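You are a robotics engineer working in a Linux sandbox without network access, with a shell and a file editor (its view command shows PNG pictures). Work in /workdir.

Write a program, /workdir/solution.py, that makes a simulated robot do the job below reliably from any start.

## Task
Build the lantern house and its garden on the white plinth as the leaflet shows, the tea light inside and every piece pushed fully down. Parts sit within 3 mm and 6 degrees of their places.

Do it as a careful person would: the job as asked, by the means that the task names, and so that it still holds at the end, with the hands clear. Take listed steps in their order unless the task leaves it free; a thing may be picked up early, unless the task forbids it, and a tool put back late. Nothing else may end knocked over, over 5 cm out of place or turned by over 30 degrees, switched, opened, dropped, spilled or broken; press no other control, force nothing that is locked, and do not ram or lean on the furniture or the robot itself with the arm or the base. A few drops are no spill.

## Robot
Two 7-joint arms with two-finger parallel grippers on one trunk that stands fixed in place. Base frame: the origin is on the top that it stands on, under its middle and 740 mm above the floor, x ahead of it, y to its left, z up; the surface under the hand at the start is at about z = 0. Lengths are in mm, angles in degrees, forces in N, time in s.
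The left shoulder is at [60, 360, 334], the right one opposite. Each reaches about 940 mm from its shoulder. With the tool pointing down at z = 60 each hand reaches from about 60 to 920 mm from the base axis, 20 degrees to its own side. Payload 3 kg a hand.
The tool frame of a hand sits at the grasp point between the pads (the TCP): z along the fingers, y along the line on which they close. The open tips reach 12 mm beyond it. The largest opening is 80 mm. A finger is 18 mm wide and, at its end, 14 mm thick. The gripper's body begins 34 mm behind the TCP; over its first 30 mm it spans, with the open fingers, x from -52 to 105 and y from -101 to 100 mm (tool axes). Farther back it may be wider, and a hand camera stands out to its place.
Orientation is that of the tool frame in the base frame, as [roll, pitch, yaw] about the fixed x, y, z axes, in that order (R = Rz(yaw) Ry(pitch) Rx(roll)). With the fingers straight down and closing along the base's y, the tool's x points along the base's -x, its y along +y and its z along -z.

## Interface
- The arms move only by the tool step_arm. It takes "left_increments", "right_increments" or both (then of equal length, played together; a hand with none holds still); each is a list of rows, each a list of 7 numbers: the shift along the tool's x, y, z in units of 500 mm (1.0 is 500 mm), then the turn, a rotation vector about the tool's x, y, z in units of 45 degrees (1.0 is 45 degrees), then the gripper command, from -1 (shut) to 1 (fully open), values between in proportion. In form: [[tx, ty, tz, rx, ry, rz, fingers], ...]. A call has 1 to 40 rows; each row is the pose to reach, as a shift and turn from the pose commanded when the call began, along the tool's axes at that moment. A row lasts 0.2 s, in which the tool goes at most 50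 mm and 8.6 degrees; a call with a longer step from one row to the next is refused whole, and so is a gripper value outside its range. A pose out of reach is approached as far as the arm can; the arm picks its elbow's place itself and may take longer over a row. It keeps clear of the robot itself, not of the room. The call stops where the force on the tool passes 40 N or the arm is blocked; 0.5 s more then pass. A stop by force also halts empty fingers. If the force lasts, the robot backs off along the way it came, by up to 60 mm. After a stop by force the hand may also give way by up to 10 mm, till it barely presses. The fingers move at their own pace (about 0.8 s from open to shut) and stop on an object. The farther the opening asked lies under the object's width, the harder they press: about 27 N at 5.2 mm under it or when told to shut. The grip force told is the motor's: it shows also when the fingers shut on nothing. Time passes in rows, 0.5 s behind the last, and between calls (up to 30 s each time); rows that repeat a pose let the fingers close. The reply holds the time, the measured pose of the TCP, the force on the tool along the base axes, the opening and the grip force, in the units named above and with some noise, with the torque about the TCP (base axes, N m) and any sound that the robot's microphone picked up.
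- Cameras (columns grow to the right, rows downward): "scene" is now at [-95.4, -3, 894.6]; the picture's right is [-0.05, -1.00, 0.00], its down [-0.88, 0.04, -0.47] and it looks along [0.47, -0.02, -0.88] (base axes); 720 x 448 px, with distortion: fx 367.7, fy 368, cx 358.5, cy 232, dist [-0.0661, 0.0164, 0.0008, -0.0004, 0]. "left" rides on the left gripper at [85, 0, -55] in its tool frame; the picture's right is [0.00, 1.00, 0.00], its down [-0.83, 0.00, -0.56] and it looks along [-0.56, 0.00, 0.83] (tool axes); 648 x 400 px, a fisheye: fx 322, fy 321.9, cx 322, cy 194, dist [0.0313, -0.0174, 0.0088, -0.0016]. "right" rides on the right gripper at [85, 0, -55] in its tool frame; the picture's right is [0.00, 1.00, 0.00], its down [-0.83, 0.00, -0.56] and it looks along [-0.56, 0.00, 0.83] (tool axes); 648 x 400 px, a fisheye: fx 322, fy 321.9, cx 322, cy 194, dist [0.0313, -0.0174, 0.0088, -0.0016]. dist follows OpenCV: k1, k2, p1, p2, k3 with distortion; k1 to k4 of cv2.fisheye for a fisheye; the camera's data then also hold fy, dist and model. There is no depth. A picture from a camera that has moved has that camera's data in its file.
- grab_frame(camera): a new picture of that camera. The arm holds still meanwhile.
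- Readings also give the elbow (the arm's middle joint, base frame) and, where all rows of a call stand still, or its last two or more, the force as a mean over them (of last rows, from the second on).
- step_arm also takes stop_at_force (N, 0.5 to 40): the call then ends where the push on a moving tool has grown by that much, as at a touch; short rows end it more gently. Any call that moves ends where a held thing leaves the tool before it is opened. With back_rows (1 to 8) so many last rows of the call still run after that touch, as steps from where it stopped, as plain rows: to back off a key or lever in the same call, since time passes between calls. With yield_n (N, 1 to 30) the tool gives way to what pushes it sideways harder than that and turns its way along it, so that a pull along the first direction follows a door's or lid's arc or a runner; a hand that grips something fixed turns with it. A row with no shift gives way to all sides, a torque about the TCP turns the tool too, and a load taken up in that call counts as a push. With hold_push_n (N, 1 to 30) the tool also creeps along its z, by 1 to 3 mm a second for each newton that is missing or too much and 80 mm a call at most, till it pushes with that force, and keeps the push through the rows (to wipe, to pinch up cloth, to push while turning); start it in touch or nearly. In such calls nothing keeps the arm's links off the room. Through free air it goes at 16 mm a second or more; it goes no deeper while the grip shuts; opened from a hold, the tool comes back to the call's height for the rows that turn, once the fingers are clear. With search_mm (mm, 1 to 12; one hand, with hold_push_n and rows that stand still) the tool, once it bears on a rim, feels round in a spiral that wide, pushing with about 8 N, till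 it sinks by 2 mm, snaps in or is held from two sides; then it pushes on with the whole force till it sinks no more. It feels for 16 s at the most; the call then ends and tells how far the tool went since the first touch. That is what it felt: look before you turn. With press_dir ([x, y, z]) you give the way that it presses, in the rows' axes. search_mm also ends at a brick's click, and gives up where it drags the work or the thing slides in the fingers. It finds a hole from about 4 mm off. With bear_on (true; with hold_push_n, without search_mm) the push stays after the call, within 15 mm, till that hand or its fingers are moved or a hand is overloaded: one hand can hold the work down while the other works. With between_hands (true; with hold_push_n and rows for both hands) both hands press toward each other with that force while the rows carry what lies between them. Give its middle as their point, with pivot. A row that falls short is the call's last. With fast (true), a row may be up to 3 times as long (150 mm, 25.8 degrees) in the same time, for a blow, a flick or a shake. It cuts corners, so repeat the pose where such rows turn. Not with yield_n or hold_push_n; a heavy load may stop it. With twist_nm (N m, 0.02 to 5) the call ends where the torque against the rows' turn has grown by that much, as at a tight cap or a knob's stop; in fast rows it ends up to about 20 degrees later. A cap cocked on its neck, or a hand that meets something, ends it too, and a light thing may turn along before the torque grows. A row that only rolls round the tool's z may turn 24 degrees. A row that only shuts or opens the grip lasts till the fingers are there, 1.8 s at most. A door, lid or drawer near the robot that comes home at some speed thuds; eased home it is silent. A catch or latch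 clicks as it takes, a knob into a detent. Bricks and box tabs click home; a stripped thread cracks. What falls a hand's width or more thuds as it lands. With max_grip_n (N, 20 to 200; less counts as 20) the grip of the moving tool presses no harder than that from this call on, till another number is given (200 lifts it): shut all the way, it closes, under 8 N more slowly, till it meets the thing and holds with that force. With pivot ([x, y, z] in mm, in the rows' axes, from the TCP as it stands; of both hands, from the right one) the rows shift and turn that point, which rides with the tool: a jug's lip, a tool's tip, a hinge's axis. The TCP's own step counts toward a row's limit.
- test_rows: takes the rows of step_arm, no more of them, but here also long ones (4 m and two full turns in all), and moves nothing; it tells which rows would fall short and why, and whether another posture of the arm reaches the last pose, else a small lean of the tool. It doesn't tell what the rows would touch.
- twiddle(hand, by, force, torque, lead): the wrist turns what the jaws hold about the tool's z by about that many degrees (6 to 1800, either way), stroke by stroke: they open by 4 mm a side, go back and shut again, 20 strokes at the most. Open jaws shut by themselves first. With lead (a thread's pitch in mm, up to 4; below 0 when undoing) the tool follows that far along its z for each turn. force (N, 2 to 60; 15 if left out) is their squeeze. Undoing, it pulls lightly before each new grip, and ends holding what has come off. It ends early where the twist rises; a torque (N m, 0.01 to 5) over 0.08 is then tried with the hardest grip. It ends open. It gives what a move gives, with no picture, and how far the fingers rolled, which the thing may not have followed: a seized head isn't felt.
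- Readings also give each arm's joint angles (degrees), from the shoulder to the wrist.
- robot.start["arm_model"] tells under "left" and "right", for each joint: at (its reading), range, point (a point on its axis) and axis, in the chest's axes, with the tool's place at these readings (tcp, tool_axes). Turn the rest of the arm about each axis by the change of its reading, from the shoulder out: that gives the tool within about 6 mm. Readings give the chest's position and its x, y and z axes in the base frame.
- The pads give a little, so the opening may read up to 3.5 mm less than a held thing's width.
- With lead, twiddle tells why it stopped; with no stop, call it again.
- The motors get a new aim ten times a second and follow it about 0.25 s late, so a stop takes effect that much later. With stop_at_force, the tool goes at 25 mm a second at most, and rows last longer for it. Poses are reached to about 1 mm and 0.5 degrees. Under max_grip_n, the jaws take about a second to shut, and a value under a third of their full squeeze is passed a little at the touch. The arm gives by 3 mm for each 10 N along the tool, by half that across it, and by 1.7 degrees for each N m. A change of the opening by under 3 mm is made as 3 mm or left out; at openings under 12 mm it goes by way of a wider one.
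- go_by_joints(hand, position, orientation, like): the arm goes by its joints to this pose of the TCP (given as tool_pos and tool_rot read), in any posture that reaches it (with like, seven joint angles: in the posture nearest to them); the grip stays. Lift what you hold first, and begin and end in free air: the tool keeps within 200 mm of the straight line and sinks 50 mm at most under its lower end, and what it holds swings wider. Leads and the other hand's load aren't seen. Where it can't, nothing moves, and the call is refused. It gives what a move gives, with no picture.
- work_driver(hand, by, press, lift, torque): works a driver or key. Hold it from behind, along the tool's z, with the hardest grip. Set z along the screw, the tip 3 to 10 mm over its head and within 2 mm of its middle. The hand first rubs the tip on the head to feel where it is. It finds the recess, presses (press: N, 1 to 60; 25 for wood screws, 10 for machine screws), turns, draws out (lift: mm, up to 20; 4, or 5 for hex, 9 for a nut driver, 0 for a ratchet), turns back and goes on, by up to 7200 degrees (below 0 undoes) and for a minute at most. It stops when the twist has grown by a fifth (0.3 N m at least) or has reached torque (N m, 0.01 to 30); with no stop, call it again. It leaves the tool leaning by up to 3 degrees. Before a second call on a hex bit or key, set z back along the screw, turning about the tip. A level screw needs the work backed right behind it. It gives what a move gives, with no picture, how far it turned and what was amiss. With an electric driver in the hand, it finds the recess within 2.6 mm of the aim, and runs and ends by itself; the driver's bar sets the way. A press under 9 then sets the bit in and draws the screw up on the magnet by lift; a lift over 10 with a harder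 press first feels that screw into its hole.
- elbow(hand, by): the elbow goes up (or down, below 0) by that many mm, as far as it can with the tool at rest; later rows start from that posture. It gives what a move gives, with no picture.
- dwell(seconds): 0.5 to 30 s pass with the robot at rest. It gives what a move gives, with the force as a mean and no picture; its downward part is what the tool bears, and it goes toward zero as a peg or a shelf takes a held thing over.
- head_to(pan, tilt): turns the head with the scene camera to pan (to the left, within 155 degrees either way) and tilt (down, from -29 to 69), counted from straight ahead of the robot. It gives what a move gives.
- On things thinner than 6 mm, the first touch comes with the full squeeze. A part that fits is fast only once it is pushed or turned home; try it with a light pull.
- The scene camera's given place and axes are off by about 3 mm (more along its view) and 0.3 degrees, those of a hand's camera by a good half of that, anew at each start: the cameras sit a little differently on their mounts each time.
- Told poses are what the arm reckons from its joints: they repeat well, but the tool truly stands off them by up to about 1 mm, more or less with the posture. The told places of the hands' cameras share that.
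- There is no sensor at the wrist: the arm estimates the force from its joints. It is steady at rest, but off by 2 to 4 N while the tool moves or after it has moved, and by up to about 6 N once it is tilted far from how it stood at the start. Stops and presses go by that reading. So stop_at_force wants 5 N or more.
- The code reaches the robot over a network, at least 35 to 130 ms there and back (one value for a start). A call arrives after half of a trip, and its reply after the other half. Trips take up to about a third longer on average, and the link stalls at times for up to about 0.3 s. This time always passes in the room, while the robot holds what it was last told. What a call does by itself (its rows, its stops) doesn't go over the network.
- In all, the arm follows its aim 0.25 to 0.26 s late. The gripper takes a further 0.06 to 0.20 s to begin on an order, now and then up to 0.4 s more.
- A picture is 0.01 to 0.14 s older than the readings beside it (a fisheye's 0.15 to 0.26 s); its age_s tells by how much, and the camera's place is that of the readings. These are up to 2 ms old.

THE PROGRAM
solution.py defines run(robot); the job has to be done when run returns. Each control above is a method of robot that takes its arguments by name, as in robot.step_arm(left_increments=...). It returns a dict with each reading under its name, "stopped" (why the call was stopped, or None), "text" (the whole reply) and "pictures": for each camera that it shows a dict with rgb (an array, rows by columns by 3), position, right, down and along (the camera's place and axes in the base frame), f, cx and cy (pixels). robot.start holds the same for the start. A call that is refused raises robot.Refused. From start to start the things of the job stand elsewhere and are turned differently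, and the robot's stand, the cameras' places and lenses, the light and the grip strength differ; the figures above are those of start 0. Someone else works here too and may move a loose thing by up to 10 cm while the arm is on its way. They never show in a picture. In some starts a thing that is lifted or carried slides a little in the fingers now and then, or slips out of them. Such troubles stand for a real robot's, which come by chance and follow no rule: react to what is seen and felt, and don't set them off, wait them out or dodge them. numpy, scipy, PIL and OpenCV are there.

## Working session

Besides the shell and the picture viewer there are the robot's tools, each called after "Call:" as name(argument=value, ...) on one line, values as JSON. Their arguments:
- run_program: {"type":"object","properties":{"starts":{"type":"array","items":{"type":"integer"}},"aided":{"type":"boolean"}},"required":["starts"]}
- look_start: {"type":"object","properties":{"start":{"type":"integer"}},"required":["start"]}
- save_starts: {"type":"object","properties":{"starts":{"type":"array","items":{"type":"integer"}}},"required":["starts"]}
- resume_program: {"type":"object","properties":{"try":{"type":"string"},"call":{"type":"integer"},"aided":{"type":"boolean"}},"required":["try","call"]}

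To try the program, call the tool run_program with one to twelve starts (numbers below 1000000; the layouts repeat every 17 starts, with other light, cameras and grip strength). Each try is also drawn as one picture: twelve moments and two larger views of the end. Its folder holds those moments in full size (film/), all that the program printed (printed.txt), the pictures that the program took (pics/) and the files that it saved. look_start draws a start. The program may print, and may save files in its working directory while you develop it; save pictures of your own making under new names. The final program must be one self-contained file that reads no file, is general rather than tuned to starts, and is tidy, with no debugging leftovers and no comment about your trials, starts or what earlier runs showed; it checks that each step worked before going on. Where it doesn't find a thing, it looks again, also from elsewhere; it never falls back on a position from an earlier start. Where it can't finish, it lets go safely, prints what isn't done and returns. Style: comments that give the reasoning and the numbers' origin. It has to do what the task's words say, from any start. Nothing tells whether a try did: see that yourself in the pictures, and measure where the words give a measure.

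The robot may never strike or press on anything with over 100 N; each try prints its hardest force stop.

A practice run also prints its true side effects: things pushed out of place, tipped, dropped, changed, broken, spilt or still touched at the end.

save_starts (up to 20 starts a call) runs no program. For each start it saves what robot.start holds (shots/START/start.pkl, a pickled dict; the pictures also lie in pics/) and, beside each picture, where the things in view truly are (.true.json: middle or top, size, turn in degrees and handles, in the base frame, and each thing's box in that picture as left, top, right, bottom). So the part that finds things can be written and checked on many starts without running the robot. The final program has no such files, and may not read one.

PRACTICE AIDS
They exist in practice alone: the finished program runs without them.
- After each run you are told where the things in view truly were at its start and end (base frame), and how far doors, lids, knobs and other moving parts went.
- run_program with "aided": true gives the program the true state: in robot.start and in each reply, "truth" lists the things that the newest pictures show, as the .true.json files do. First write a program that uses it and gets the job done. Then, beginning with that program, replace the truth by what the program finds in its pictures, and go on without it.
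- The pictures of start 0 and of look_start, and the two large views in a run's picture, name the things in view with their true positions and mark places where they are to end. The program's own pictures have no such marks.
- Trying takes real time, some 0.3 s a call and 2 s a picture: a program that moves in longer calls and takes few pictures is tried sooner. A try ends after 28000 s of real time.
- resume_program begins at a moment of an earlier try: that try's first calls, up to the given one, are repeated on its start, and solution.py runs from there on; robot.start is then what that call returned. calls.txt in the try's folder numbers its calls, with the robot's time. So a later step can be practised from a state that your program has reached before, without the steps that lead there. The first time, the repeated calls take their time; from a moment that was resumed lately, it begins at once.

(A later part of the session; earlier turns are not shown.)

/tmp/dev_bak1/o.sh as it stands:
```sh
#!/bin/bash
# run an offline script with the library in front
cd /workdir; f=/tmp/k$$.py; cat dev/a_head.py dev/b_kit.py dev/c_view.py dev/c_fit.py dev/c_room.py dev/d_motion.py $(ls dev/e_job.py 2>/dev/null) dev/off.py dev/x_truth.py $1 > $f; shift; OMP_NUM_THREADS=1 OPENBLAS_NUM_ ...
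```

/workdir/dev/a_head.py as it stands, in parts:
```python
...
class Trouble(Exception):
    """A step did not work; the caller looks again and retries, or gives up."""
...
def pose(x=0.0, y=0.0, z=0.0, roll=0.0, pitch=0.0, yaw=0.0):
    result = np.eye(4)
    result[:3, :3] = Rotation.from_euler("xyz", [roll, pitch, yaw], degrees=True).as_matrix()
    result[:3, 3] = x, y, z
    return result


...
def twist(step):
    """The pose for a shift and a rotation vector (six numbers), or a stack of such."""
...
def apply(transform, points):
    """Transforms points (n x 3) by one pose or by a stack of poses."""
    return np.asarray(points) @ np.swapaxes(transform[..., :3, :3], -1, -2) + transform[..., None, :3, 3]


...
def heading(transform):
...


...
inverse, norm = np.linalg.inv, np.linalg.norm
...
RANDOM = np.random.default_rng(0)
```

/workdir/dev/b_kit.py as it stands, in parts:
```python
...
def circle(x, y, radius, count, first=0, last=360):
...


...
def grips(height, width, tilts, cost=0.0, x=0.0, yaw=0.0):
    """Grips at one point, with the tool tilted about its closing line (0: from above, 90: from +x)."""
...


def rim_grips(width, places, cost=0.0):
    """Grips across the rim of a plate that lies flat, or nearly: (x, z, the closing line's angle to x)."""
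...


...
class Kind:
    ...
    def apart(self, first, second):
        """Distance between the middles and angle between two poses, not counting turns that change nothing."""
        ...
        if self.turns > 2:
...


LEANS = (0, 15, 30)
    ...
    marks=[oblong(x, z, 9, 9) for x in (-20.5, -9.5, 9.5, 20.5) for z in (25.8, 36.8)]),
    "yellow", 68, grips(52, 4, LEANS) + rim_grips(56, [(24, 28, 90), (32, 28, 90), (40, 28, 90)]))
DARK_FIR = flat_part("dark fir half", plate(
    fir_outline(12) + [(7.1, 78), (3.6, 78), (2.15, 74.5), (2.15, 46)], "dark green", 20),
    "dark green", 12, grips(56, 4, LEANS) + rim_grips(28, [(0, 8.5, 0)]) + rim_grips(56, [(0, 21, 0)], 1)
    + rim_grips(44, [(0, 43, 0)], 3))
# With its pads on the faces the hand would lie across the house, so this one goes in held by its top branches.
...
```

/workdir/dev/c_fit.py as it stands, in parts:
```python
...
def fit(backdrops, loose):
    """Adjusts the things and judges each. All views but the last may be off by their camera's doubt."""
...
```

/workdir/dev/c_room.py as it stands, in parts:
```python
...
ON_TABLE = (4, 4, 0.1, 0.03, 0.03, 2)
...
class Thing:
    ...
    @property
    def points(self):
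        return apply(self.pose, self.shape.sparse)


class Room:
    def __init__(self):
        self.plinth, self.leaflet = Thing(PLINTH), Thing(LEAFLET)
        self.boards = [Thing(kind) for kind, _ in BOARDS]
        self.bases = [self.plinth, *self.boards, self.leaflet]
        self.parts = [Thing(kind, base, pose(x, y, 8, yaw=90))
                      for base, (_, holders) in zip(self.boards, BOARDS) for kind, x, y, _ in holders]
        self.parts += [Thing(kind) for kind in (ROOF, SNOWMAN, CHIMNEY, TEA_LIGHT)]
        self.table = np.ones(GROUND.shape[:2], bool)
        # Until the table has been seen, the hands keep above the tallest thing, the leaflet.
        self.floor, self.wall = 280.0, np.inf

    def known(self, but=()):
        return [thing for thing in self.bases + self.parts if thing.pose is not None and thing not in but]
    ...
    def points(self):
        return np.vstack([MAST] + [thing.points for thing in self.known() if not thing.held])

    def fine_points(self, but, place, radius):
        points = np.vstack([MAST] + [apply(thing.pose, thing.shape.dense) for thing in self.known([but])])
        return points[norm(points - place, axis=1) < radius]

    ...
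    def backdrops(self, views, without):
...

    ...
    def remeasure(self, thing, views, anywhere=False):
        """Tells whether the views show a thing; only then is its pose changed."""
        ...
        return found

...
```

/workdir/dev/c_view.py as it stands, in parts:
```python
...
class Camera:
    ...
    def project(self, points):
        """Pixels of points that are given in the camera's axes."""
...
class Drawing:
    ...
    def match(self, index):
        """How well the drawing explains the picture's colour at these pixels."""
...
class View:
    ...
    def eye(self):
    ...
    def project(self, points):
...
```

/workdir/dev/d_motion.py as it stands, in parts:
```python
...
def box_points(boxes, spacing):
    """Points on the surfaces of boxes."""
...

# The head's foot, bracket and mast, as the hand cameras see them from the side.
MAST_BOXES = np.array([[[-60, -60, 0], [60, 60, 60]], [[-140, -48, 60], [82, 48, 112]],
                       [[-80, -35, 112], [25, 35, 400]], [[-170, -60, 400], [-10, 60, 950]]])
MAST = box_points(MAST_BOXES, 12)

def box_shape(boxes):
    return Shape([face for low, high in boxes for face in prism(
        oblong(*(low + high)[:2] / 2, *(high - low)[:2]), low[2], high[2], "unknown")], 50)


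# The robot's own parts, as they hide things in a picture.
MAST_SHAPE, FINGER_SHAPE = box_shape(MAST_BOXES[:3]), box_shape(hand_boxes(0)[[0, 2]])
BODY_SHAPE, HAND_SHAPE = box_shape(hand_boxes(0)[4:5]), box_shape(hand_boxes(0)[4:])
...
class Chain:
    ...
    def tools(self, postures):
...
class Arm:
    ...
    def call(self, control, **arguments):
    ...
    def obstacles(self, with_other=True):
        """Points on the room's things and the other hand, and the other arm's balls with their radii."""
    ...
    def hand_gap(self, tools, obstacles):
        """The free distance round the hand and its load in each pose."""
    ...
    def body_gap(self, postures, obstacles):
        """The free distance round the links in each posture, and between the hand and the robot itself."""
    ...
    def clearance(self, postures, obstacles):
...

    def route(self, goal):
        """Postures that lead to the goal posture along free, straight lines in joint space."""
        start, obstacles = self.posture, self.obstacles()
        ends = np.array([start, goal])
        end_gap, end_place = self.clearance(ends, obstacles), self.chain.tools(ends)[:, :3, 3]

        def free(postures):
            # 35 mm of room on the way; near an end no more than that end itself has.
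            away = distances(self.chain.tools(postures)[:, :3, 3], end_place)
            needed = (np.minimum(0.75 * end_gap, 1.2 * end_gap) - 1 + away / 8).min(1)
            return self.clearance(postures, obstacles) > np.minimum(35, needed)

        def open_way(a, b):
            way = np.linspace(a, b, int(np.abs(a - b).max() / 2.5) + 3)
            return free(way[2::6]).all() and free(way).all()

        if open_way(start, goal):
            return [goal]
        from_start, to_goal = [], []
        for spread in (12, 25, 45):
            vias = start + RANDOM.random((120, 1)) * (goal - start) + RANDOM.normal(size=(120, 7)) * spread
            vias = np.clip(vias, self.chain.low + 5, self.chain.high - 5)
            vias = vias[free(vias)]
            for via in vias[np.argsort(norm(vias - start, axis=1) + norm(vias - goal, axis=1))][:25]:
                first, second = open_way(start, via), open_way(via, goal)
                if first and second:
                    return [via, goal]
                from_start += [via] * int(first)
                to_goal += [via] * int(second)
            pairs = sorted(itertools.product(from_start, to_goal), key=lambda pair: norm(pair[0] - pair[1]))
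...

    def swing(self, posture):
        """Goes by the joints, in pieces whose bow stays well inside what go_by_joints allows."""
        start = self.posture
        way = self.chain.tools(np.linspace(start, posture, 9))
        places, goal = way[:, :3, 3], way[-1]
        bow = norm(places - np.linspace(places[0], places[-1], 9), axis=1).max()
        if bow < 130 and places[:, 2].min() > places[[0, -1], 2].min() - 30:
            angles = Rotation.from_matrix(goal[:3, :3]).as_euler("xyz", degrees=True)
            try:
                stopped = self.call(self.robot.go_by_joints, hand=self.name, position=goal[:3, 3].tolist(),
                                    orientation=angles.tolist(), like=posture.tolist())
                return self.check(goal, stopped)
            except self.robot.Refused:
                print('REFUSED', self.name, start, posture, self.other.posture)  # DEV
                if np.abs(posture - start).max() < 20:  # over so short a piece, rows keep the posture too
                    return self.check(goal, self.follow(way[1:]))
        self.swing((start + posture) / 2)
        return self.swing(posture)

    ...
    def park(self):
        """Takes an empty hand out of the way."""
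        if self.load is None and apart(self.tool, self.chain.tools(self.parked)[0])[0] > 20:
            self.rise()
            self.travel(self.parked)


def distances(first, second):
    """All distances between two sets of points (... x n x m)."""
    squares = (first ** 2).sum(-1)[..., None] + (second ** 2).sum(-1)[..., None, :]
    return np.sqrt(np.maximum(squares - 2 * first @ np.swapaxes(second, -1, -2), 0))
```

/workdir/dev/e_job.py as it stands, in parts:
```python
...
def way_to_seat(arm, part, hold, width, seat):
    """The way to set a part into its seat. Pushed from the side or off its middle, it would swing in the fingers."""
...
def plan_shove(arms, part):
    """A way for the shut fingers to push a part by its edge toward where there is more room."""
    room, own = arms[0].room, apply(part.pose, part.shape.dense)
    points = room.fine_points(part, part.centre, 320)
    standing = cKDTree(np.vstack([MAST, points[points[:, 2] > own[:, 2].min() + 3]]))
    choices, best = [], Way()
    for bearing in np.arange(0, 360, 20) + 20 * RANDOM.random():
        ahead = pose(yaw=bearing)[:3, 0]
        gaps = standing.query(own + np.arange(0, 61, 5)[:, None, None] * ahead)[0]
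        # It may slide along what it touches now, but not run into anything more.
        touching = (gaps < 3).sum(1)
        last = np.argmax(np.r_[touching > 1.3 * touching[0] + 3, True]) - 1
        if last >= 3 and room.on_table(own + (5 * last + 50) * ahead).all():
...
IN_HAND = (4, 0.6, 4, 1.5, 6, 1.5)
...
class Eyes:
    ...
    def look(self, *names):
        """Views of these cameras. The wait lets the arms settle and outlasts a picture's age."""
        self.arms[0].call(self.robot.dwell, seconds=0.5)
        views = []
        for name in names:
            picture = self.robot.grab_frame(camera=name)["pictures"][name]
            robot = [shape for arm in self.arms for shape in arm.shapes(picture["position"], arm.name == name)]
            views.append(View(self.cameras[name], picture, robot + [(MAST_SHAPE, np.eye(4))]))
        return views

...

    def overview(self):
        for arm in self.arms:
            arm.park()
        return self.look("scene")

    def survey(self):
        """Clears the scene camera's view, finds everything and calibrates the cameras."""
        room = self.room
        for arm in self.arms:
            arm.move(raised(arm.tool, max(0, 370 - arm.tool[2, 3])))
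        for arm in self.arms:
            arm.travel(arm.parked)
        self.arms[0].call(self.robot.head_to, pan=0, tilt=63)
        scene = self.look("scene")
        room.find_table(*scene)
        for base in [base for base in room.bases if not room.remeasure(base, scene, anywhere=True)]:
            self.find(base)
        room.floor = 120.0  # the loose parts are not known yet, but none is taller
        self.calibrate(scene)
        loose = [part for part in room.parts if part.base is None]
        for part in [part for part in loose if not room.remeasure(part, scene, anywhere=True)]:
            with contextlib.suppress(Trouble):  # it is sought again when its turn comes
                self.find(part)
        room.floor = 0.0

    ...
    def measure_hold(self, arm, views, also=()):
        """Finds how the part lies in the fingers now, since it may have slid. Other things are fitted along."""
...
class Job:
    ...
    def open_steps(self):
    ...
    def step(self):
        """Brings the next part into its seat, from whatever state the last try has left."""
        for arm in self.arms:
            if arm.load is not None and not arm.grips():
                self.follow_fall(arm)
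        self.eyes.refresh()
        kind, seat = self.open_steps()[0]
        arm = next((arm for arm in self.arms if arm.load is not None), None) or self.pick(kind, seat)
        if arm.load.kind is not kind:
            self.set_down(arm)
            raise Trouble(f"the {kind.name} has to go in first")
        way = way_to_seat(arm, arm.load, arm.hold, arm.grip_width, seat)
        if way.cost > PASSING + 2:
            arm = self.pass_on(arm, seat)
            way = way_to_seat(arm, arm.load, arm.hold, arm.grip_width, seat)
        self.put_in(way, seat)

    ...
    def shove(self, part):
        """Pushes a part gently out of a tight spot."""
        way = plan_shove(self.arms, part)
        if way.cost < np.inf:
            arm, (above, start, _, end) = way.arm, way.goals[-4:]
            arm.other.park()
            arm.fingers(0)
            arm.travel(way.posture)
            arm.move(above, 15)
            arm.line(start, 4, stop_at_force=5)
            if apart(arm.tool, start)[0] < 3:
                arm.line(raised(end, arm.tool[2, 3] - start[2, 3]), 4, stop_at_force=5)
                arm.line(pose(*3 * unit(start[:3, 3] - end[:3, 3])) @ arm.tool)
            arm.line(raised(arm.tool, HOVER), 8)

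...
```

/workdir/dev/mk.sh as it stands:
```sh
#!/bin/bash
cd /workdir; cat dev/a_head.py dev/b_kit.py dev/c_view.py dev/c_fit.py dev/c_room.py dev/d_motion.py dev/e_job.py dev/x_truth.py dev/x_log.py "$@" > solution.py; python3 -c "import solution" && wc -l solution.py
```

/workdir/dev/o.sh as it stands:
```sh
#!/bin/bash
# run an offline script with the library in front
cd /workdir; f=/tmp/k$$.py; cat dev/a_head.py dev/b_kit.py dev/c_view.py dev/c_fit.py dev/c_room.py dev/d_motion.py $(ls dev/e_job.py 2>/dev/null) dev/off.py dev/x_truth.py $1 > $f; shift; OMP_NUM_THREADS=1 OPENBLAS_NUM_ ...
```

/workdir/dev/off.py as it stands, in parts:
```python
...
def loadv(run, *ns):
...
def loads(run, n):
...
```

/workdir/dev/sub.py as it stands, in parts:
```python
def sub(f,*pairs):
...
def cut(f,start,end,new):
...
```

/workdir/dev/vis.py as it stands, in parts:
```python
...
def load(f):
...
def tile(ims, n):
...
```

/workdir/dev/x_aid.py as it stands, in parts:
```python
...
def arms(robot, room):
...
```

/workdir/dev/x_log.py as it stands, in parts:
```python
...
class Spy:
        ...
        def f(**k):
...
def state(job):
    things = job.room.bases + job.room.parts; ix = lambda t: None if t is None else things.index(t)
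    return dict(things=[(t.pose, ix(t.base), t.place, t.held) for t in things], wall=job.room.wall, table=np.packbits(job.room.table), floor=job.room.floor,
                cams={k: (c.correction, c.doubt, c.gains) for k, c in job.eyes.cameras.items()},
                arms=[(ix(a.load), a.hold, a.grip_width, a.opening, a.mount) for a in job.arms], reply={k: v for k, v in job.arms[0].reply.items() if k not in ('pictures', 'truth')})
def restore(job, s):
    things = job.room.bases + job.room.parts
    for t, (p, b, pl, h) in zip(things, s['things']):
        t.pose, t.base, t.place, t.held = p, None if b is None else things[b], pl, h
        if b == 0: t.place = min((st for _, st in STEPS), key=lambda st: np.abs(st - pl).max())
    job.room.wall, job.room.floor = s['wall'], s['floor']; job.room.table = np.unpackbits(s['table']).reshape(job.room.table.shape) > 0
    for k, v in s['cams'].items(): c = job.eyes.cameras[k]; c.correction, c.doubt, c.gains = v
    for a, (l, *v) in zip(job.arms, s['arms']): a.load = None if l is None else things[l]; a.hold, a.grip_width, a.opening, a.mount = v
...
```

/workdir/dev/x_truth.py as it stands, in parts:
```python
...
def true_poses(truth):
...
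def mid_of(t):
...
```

Call:
run_program(starts=[29], aided=true)

```text
start 29: the program ran to its end; ended at 112 s after 54 calls; force stops 0; side effects: none; picture: runs/028_start29/film.png
truly, at the start (base frame, mm): house plinth middle [343.0, -87.0, 11.0], turned 6.0 degrees; battery tea light middle [132.0, 231.0, 19.0], turned 127.0 degrees; door gable middle [440.0, 145.0, 62.0], turned -90.0 degrees; window gable middle [505.0, 145.0, 62.0], turned -90.0 degrees; side wall middle [310.0, 145.0, 36.0], turned -90.0 degrees; dark fir half middle [375.0, 275.0, 47.0], turned -90.0 degrees; pale fir half middle [440.0, -485.0, 48.0], turned -90.0 degrees; picket fence middle [310.0, -485.0, 28.0], turned -90.0 degrees; side wall middle [375.0, 145.0, 36.0], turned -90.0 degrees; dark fir half middle [440.0, 275.0, 47.0], turned -90.0 degrees; pale fir half middle [500.0, -485.0, 48.0], turned -90.0 degrees; picket fence middle [370.0, -485.0, 28.0], turned -90.0 degrees; house roof middle [440.0, -360.0, 41.0], turned -90.0 degrees; brick chimney middle [529.0, -387.0, 30.0], turned -88.0 degrees; wooden snowman middle [316.0, -352.0, 42.0], turned 76.0 degrees; house leaflet middle [639.0, -104.0, 133.0], turned -90.0 degrees
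truly, at the end (base frame, mm): house plinth middle [343.0, -87.0, 11.0], turned 6.0 degrees; battery tea light middle [132.0, 231.0, 19.0], turned 127.0 degrees; door gable middle [440.0, 145.0, 62.0], turned -90.0 degrees; window gable middle [505.0, 145.0, 62.0], turned -90.0 degrees; side wall middle [310.0, 145.0, 36.0], turned -90.0 degrees; dark fir half middle [375.0, 275.0, 47.0], turned -90.0 degrees; pale fir half middle [440.0, -485.0, 48.0], turned -90.0 degrees; picket fence middle [310.0, -485.0, 28.0], turned -90.0 degrees; side wall middle [375.0, 145.0, 36.0], turned -90.0 degrees; dark fir half middle [440.0, 275.0, 47.0], turned -90.0 degrees; pale fir half middle [500.0, -485.0, 48.0], turned -90.0 degrees; picket fence middle [370.0, -485.0, 28.0], turned -90.0 degrees; house roof middle [440.0, -360.0, 41.0], turned -90.0 degrees; brick chimney middle [529.0, -387.0, 30.0], turned -88.0 degrees; wooden snowman middle [316.0, -352.0, 42.0], turned 76.0 degrees; parts board middle [380.0, -410.0, 10.0], turned -90.0 degrees
  aim right False 0.0s
```

```bash
cd /workdir; cat > /tmp/t.py <<'E'
run='028_start29'
ns=[int(f[-8:-4]) for f in sorted(glob.glob(f'runs/{run}/v*.pkl'))][7:]
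job,V=loadv(run,*ns); ims=[]
def rect(v,O,a,b,ra,rb,k=2.4):
    A,B=np.meshgrid(np.arange(ra[0],ra[1],1/k),np.arange(rb[1],rb[0],-1/k)); P=np.array(O)+A[...,None]*a+B[...,None]*b
    im=cv2.remap(np.clip(255*(v.rgb/255)**.6,0,255).astype(np.uint8)[...,::-1],np.float32(v.project(P)),None,cv2.INTER_CUBIC)
    for x in range(ra[0],ra[1],20):
        for y in range(rb[0],rb[1]+1,20):
            q=(int((x-ra[0])*k),int((rb[1]-y)*k)); cv2.circle(im,q,2 if x==0 or y==0 else 1,(0,255,0) if x%100 or y%100 else (0,0,255),-1)
    return im
for v in V:
    print(v.n,v.eye)
    if v.eye[2]>190: ims.append(rect(v,[0,0,92],[1,0,0],[0,1,0],(-100,100),(-100,100)))
    elif abs(v.eye[1])>80: ims.append(rect(v,[0,0,0],[1,0,0],[0,0,1],(-100,100),(-20,180)))
    else: ims.append(rect(v,[60,0,0],[0,1,0],[0,0,1],(-100,100),(-20,180)))
cv2.imwrite('/tmp/a.png',tile(ims,3))
E
dev/o.sh /tmp/t.py
```

```text
31 [-96.71  -0.99 893.94]
34 [ 644.33 -374.02  236.18]
37 [ 476.44 -551.43  202.68]
40 [ 181.82 -124.5   122.91]
46 [181.69 126.22 123.42]
52 [212.27  68.61 133.57]
```

View /tmp/a.png

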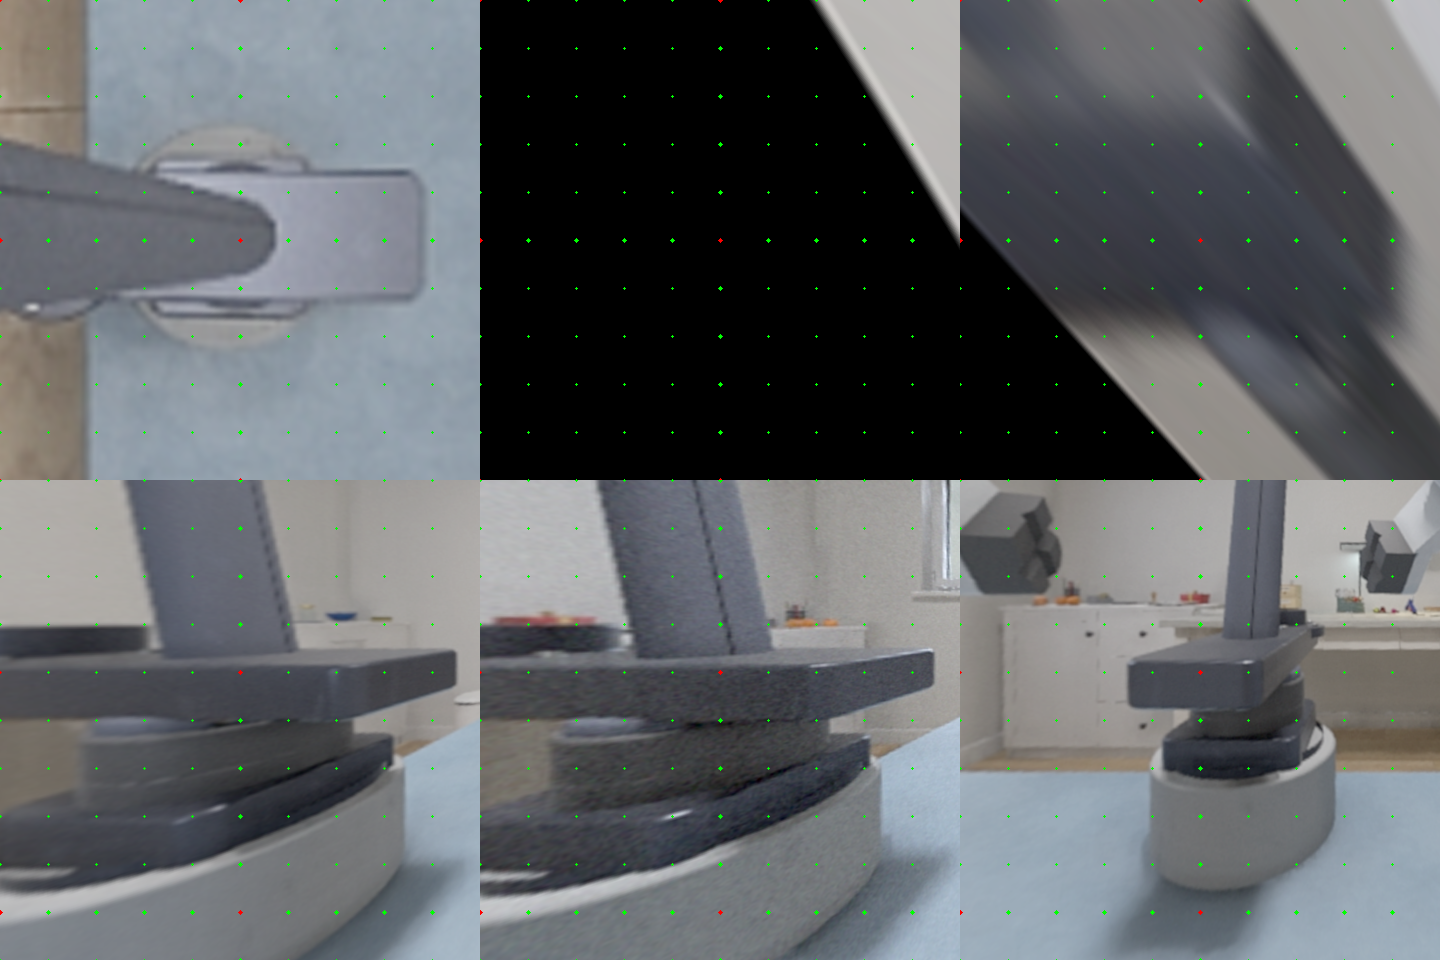

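```bash
cd /workdir; for r in 26 27 23 30; do grep -v "^      #" runs/024_start$r/log.txt | grep -B3 "finds no free way" | cut -c1-130; done | grep -v "^--" | head -40; cat > /tmp/t.py <<'E'
job=loads('024_start21',328); arm=job.arms[1]; seat=job.open_steps()[0][1]
for i in range(2):
    w=way_to_seat(arm,arm.load,arm.hold,arm.grip_width,seat); ob=arm.obstacles()
    print(w.cost,arm.posture,w.posture,arm.tool[:3,3],w.goals[0][:3,3])
    Q=np.linspace(arm.posture,w.posture,14); print(arm.hand_gap(arm.chain.tools(Q),ob).round(),arm.body_gap(Q,ob).round())
E
dev/o.sh /tmp/t.py
```

```text
  plan 9.5 ('left', 38, 58, 15, 2) 19.7s
  locate tea light [59, 62, 69] True [s0.95 c0.74 g0.46 e0.88] [246.5 503.9  26.4] yaw -0 lean 0 TRUE d [ 1.5 -0.1 -0.6] tilt 0 [5
  #72 take w 35.4 [s0.92 c0.96 g0.83 e0.93]
Trying again, as the left arm finds no free way.
  locate* roof [242, 246] True [s0.94 c0.90 g0.87 e0.81] [ 390.2 -360.8   39.6] yaw 180 lean 0 TRUE d [ 0.2 -0.8 -1.5] tilt 0 dyaw
  locate roof [242, 246] True [s0.94 c0.92 g0.88 e0.81] [ 390.1 -360.8   39.5] yaw 180 lean 0 TRUE d [ 0.1 -0.8 -1.6] tilt 0 dyaw 
  plan 3.9 ('left', 4, 24, 15, 2) 1.9s
Trying again, as the left arm finds no free way.
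  locate* tea light [63, 66] True [s0.93 c0.59 g0.15 e0.75] [212.9 375.4  25.4] yaw -1 lean 1 TRUE d [-2.1 -0.6 -1.6] tilt 0 [3.6 
  locate tea light [63, 66] True [s0.90 c0.58 g0.14 e0.76] [212.7 375.4  25.2] yaw -4 lean 1 TRUE d [-2.3 -0.6 -1.8] tilt 0 [3.6] 
  plan 19.3 ('left', 38, 58, 15, 2) 4.3s
Trying again, as the left arm finds no free way.
  plan 3.7 ('left', 12.6, 32.6, 0, 2) 18.3s
  locate snowman [566, 569, 576] True [s0.81 c0.82 g0.68 e0.78] [ 280.2 -232.5   42.7] yaw -10 lean 1 TRUE d [ 0.2 -0.5 -0.3] tilt
  #579 take w 12.4 [s0.75 c0.87 g0.79 e0.70]
Trying again, as the left arm finds no free way.
== #581 snowman t=1099.8 cpu=245
Trying again, as the left arm finds no free way.
  plan 21.0 ('left', 4, 24, 0, 3) 6.7s
  locate dark fir half [316, 322] True [s0.87 c0.84 g0.68 e0.82] [ 0.   0.1  0.2  0.  -0.   0.4] 0.2 TRUE d [-0.1  0.1 -0.1] tilt 
  #325 take w 4.0 [s0.51 c0.92 g0.47 e0.83]
Trying again, as the left arm finds no free way.
== #327 dark fir half t=611.9 cpu=135
Trying again, as the left arm finds no free way.
    #400 step_arm ['stopped in row 4 (right hand): the force on the tool changed by as much as was asked; the commanded pose now l
  confirm dark fir half [406, 407] True [s0.67 c0.75 g0.52 e0.87] [-0.4  0.4 -0.1  0.   0.  -0.3] 0.6 TRUE d [1.5 1.8 0.1] tilt 0 
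== #408 dark fir half t=748.8 cpu=159
Trying again, as the right arm finds no free way.
15.75122495881024 [ 63.7  48.7   7.1  79.5  -6.9  52.2 -17.9] [ 139.94   13.19  -74.98  146.91 -155.43  -32.   -134.63] [322.5 324.  103.2] [144.75 -89.77 144.05]
[30. 38. 24. 23. 36. 16. 13. -1. 21. 32. 33. 31. 12. 32.] [ 22.  13.  18.  -1. -23. -25. -13.  -5.   7.  14.  18.  28.  42.  59.]
15.523906679296346 [ 63.7  48.7   7.1  79.5  -6.9  52.2 -17.9] [ 139.93   13.18  -74.97  146.91 -155.44  -32.   -134.62] [322.5 324.  103.2] [144.75 -89.77 144.05]
[30. 38. 24. 23. 36. 16. 13. -1. 21. 32. 33. 31. 12. 32.] [ 22.  13.  18.  -1. -23. -25. -13.  -5.   7.  14.  18.  28.  42.  59.]
```

```bash
cd /workdir; cat > dev/ins.py <<'E'
import re,glob,sys,collections
D=collections.defaultdict(list)
for f in sorted(g for a in sys.argv[1:] for g in glob.glob(f'runs/{a}/log.txt')):
    cur=None
    for l in open(f):
        m=re.match(r'  hold ([a-z ]+) \[.* e([\d.]+)\]',l)
        if m: cur=[]; name=m[1]; e=m[2]
        m=re.match(r'      #(\d+) (\{.*\}) \[(.*?)\]',l)
        if m and cur is not None:
            h=-float(m[3].split()[2])
            if not cur: cur.append(f"{f.split('start')[1].split('/')[0]}#{m[1]} e{e}:"); D[name].append(cur)
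            if 'stop' in m[2]: cur.append(f'{h:.0f}')
            if 'search' in m[2]: cur.append(f'S{h:.0f}')
            if m[2]=="{'hold_p': 5}": cur.append(f'p{h:.0f}')
for k,v in D.items():
    odd=[' '.join(c) for c in v if len(c)>2]
    print(k,len(v),'clean',len(v)-len(odd),'|',' | '.join(odd[:9]))
E
python3 dev/ins.py '02[014]*'
```

```text
tea light 12 clean 12 | 
door gable 12 clean 9 | 19#122 e0.86: 12 p12 S0 | 32#131 e0.85: 10 p4 0 | 33#95 e0.70: 10 p9 S-1
window gable 12 clean 12 | 
side wall 22 clean 22 | 
roof 11 clean 11 | 
chimney 11 clean 11 | 
dark fir half 18 clean 13 | 0#386 e0.78: 11 p11 S-0 | 26#382 e0.81: 11 p5 0 | 27#392 e0.77: 10 p-0 -0 | 29#387 e0.93: 11 p8 -0 | 31#347 e0.80: 11 p11 S-0
pale fir half 27 clean 14 | 23#434 e0.63: 33 p33 S2 | 26#491 e0.66: 30 p30 S30 p30 | 26#501 e0.72: 30 p30 S30 p30 | 26#511 e0.62: 3 p3 S3 p3 | 26#536 e0.73: 3 p3 S3 p3 | 26#555 e0.86: 3 p3 S3 p3 | 26#565 e0.77: 3 p3 S3 p3 | 26#619 e0.65: 4 p4 S3 p3 | 26#629 e0.73: 4 p4 S4 p4
picket fence 6 clean 4 | 23#507 e0.84: 6 p3 1 | 23#547 e0.84: 4 p2 0
snowman 3 clean 2 | 29#607 e0.77: 9 p9 S-1
```

```bash
cd /workdir; cat > dev/t_hold.py <<'E'
def holds(runs):
    for run in [r for a in runs for r in sorted(glob.glob('/workdir/runs/' + a))]:
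        cnt = {}
        for line in open(run + '/log.txt'):
            m = re.match(r'  hold ([a-z ]+) \[([\d, ]+)\]', line)
            if m:
                cnt[m[1]] = cnt.get(m[1], 0) + 1
                if cnt[m[1]] < 5: yield run, m[1], eval('[' + m[2] + ']')
def err(t, truth):
    c = [x for x in true_poses(truth) if x[0] is t.kind]; mid = mid_of(t)
    return mid - min(c, key=lambda x: norm(x[3] - mid))[3]
def hop(job, arm, V, also, n):
    t = arm.load; B = job.room.backdrops(V, [t, *also]); best = job.eyes.verdict, t.pose
    for i in range(n):
        if best[0].edges > .87: break
        t.pose = arm.tool @ twist(RANDOM.normal(size=6) * [1.5, .3, 1.5, .5, 2, 1]) @ inverse(arm.tool) @ best[1]
        v = fit(B, {t: (arm.tool, IN_HAND), **{u: (u.pose, ON_TABLE) for u in also}})[t]
        if v.merit > best[0].merit: best = v, t.pose
    t.pose = best[1]; return best[0]
if __name__ == '__main__' and len(sys.argv) > 1:
    R = []
    for i, (run, name, ns) in enumerate(holds(['021*', '024*'])):
        if i % 2 != int(sys.argv[1]): continue
        job, V = loadv(run, *ns); room = job.room; arm = next(a for a in job.arms if a.load is not None); t = arm.load
        if not room.remeasure(room.plinth, V) or norm((t.centre - room.plinth.centre)[:2]) > 125: continue
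        try: job.eyes.measure_hold(arm, V, [room.plinth])
        except Trouble: pass
        e0 = err(t, V[-1].truth) - err(room.plinth, V[-1].truth); v0 = job.eyes.verdict
        v1 = hop(job, arm, V, [room.plinth], 8); e1 = err(t, V[-1].truth) - err(room.plinth, V[-1].truth)
        R.append((run[-11:], name, ns, v0.edges, e0, v1.edges, e1))
    pickle.dump(R, open(f'/tmp/h{sys.argv[1]}.pkl', 'wb'))
E
(dev/o.sh dev/t_hold.py 0 & dev/o.sh dev/t_hold.py 1; wait); cat > /tmp/s.py <<'E'
import pickle,numpy as np
np.set_printoptions(precision=2,suppress=True)
R=pickle.load(open('/tmp/h0.pkl','rb'))+pickle.load(open('/tmp/h1.pkl','rb'))
for k in sorted({r[1] for r in R}):
    S=[r for r in R if r[1]==k]; f=lambda i:np.sqrt(np.mean([r[i]**2 for r in S],0))
    print(k,len(S),np.mean([r[3] for r in S]).round(2),f(4),'->',np.mean([r[5] for r in S]).round(2),f(6))
for r in R:
    if max(np.linalg.norm(r[4]),np.linalg.norm(r[6]))>2.0 or r[5]<.72: print(r[0],r[1],r[2],round(r[3],2),r[4],round(r[5],2),r[6])
E
python3 /tmp/s.py
```

```text
chimney 11 0.83 [0.37 0.41 0.28] -> 0.83 [0.38 0.62 0.32]
dark fir half 18 0.85 [0.61 0.61 0.27] -> 0.86 [0.58 0.65 0.3 ]
door gable 13 0.83 [0.4  0.46 0.49] -> 0.83 [0.4  0.47 0.51]
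pale fir half 18 0.76 [0.83 0.63 0.67] -> 0.8 [0.69 0.49 0.58]
picket fence 14 0.85 [0.39 0.39 0.3 ] -> 0.85 [0.36 0.42 0.3 ]
roof 11 0.74 [0.38 0.57 0.66] -> 0.74 [0.45 0.56 0.58]
side wall 22 0.89 [0.54 0.43 0.38] -> 0.9 [0.54 0.43 0.38]
snowman 2 0.73 [0.21 0.29 0.34] -> 0.73 [0.21 0.26 0.21]
tea light 12 0.74 [0.7  0.52 0.47] -> 0.75 [0.61 0.51 0.5 ]
window gable 12 0.83 [0.53 0.46 0.42] -> 0.83 [0.52 0.43 0.41]
/021_start0 dark fir half [384, 385] 0.8 [ 0.47 -2.01 -0.6 ] 0.81 [ 0.42 -2.14 -0.73]
024_start19 roof [272, 273] 0.67 [-0.11  0.14  0.59] 0.68 [-0.04  0.22  0.41]
024_start19 snowman [605, 606] 0.69 [-0.01 -0.33  0.47] 0.69 [-0.02 -0.26  0.29]
024_start26 pale fir half [489, 490] 0.7 [-2.25 -1.59 -1.67] 0.82 [-0.72 -0.47 -0.76]
024_start29 pale fir half [494, 495] 0.67 [-0.83  0.25  0.48] 0.69 [-0.9   0.54 -0.02]
024_start33 tea light [56, 57] 0.71 [-0.2   0.18  0.57] 0.72 [-0.1   0.16  0.65]
/021_start0 roof [240, 241] 0.64 [-0.76  0.65  1.22] 0.64 [-1.14  0.62  0.99]
024_start19 tea light [84, 85] 0.6 [-1.32  0.31  0.26] 0.64 [-0.81  0.47  0.66]
024_start26 tea light [85, 86] 0.71 [-0.19  0.14  0.75] 0.72 [-0.18  0.13  0.73]
024_start26 roof [303, 304] 0.69 [-0.01  0.39  1.04] 0.68 [0.03 0.34 0.94]
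```

```bash
cd /workdir; PYTHONPATH=dev python3 - <<'E'
from sub import *
cut('d_motion.py', "# The head's foot, bracket and mast", "def box_shape", '''def drum_points(x, y, radius, height):
    """Points on the side of an upright cylinder."""
    return [(*point, z) for z in range(0, height + 1, 10) for point in circle(x, y, radius, radius)]


# The head's motor, bracket, mast and camera, which turn with its pan, as the cameras see them.
HEAD_BOXES = np.array([[[-36, -36, 0], [36, 36, 88]], [[-140, -30, 87], [79, 30, 110]],
                       [[-80, -25, 110], [20, 25, 400]], [[-170, -60, 400], [-10, 60, 950]]])
HEAD = box_points(HEAD_BOXES, 10)
# The head's round foot, and the space round each arm's foot that the robot keeps its hands out of.
FEET = np.array(drum_points(0, 0, 50, 50) + drum_points(60, 360, 105, 160) + drum_points(60, -360, 105, 160))


''')
sub('d_motion.py', ("MAST_SHAPE, FINGER_SHAPE = box_shape(MAST_BOXES[:3])", "HEAD_SHAPE, FINGER_SHAPE = box_shape(HEAD_BOXES[:3])"))
cut('d_motion.py', "    def route(self, goal):", "    def swing(", '''    def route(self, goal):
        """Postures that lead to the goal posture along free, straight lines in joint space."""
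        ends, obstacles = np.array([self.posture, goal]), self.obstacles()
        end_gap, end_place = self.clearance(ends, obstacles), self.chain.tools(ends)[:, :3, 3]

        def free(postures):
            # Near an end, no more room is asked for than that end itself has.
            away = distances(self.chain.tools(postures)[:, :3, 3], end_place)
            needed = (np.minimum(0.75 * end_gap, 1.2 * end_gap) - 1 + away * margin / 280).min(1)
            return self.clearance(postures, obstacles) > np.minimum(margin, needed)

        def scatter(postures, spread):
            return np.clip(postures + RANDOM.normal(size=postures.shape) * spread, self.chain.low + 5, self.chain.high - 5)

        for margin in (35, 22, 14):
            way = way_by_one_via(*ends, free, scatter) or way_by_trees(*ends, free, scatter)
            if way:
                return way
        self.missed.append(self.chain.tools(goal)[0])
        raise Trouble(f"the {self.name} arm finds no free way")

''')
sub('d_motion.py', ('''        """Takes an empty hand out of the way."""
        if self.load is None and apart(''', '''        if apart('''),
('''def distances(first, second):''', '''def free_share(start, end, free):
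    """How much of the straight line between two postures is free, from its start on."""
    way = np.linspace(start, end, int(np.abs(end - start).max() / 2.5) + 3)
    for first in range(0, len(way), 12):
        blocked = np.flatnonzero(~free(way[first:first + 12]))
        if len(blocked):
            return (first + blocked[0] - 1) / (len(way) - 1)
    return 1


def way_by_one_via(start, goal, free, scatter):
    """The straight way, or one with a single small detour."""
    if free_share(start, goal, free) == 1:
        return [goal]
    for spread in (12, 25):
        vias = scatter(start + RANDOM.random((120, 1)) * (goal - start), spread)
        vias = vias[free(vias)]
        for via in vias[np.argsort(norm(vias - start, axis=1) + norm(vias - goal, axis=1))][:20]:
            if free_share(goal, via, free) == 1 and free_share(start, via, free) == 1:
                return [via, goal]
    return []


def way_by_trees(start, goal, free, scatter):
    """Grows a tree of free ways from each end till the two meet (RRT-Connect), then cuts the corners."""
    trees = [[start]], [[goal]]
    for i in range(160):
        tree = trees[i % 2]
        target, tips = scatter(tree[RANDOM.integers(len(tree))][-1], RANDOM.choice([12, 35])), []
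        for tree in (tree, trees[1 - i % 2]):
            branch = min(tree, key=lambda way: norm(way[-1] - target))
            share = free_share(branch[-1], target, free)
            if share < 1:
                target = branch[-1] + 0.8 * share * (target - branch[-1])
                if share <= 0 or np.abs(target - branch[-1]).max() < 4:
                    break
            tree.append(branch + [target])
            tips.append(share)
        if tips[1:] == [1]:
            rest, way = trees[0][-1][1:] + trees[1][-1][-2::-1], [start]
            while rest:
                far = next(j for j in reversed(range(len(rest))) if j == 0 or free_share(way[-1], rest[j], free) == 1)
                way, rest = way + [rest[far]], rest[far + 1:]
            return way[1:]
    return []


def distances(first, second):'''))
sub('c_room.py', ("np.vstack([MAST] + [thing.points", "np.vstack([self.trunk()] + [thing.points"), ("np.vstack([MAST] + [apply(", "np.vstack([self.trunk()] + [apply("),
("        self.floor, self.wall = 280.0, np.inf\n", "        self.floor, self.wall = 280.0, np.inf\n        self.head = np.eye(4)\n"),
("    def points(self):\n        return np.vstack([self", "    def trunk(self):\n        return np.vstack([FEET, apply(self.head, HEAD)])\n\n    def points(self):\n        return np.vstack([self"))
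sub('e_job.py', ("np.vstack([MAST, points[", "np.vstack([room.trunk(), points["), ("(MAST_SHAPE, np.eye(4))", "(HEAD_SHAPE, self.room.head)"),
('''    def overview(self):
        for arm in self.arms:
            arm.park()
''', '''    def turn_head(self, pan):
        self.arms[0].call(self.robot.head_to, pan=pan, tilt=63)
        self.room.head = pose(yaw=pan)

    def overview(self):
        for arm in sorted(self.arms, key=lambda arm: arm.load is not None):
            arm.park()
        if heading(self.room.head):
            self.turn_head(0)
'''), ("        self.arms[0].call(self.robot.head_to, pan=0, tilt=63)\n        scene", "        self.turn_head(0)\n        scene"),
('''        kind, seat = self.open_steps()[0]
        arm = next(''', '''        kind, seat = self.open_steps()[0]
        x, y = (self.room.plinth.pose @ seat)[:2, 3]
        if np.hypot(x, y) < 230:  # the hand reaches out by up to 150 mm there, so the head's bracket makes way
            self.eyes.turn_head(90 if y < 0 else -90)
        arm = next('''))
sub('off.py', ("(MAST_SHAPE, np.eye(4))", "(HEAD_SHAPE, job.room.head)"), ("    job.room.wall, job.room.floor = s", "    job.room.head = s.get('head', np.eye(4))\n    job.room.wall, job.room.floor = s"))
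sub('x_log.py', ("    job.room.wall, job.room.floor = s", "    job.room.head = s.get('head', np.eye(4))\n    job.room.wall, job.room.floor = s"), ("floor=job.room.floor,", "floor=job.room.floor, head=job.room.head,"))
sub('b_kit.py', ('''12, grips(56, 4, LEANS) + rim_grips(28, [(0, 8.5, 0)]) + rim_grips(56, [(0, 21, 0)], 1)
    + rim_grips(44''', '''12, grips(56, 4, LEANS) + grips(68, 4, LEANS, 1) + rim_grips(28, [(0, 8.5, 0)])
    + rim_grips(56, [(0, 21, 0)], 1) + rim_grips(44'''),
('''"yellow", 68, grips(52, 4, LEANS) + rim_grips(''', '''"yellow", 68, grips(52, 4, LEANS) + grips(52, 4, LEANS, 0, 28) + rim_grips('''))
E
cat > /tmp/t.py <<'E'
for run,n,i in (('024_start21',328,1),('024_start26',74,0),('024_start23',581,0),('024_start30',327,0)):
  job=loads(run,n); arm=job.arms[i]; seat=job.open_steps()[0][1]
  for pan in (0,90,-90):
    job.room.head=pose(yaw=pan); arm.missed=[]
    w=way_to_seat(arm,arm.load,arm.hold,arm.grip_width,seat); t=time.time()
    if w.cost==np.inf: print('inf'); continue
    try: r=arm.route(w.posture); r=len(r),round(np.abs(np.diff([arm.posture]+r,axis=0)).max(1).sum())
    except Trouble: r=None
    print(run,pan,round(w.cost,1),w.posture.round(),r,round(time.time()-t,1))
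E
dev/o.sh /tmp/t.py; ls shots | tr '\n' ' '; ls shots/3 shots/3/pics
```

```text
024_start21 0 15.8 [ 140.   13.  -75.  147. -155.  -32. -135.] (4, 184) 1.4
inf
024_start21 -90 17.8 [ 140.   13.  -75.  147. -155.  -32. -135.] (5, 178) 3.2
024_start26 0 3.2 [ 62.   9. -11. 153.   1.  33.  -5.] (3, 218) 2.8
024_start26 90 3.2 [ 62.   9. -11. 153.   1.  33.  -5.] (3, 222) 2.0
024_start26 -90 3.5 [ 23.   9.  24. 154.   3.  32.  19.] (2, 105) 0.3
024_start23 0 2.9 [-35.  55.  90. 159. -76.  57.  73.] (5, 192) 1.4
024_start23 90 3.5 [ 68.  -6.   3. 166.   1.  20.  22.] (3, 87) 1.0
024_start23 -90 3.6 [ 143.  -68.  -87.  159.  -79.   71. -106.] (4, 199) 1.7
024_start30 0 5.7 [ 41.  25.  37. 130. -28.  33. 107.] (3, 280) 7.2
inf
inf
0 1 10 11 12 13 14 15 16 2 3 4 5 6 7 8 9 shots/3:
pics
start.pkl

shots/3/pics:
000_left.json
000_left.png
000_left.true.json
000_right.json
000_right.png
000_right.true.json
000_scene.json
000_scene.png
000_scene.true.json
```

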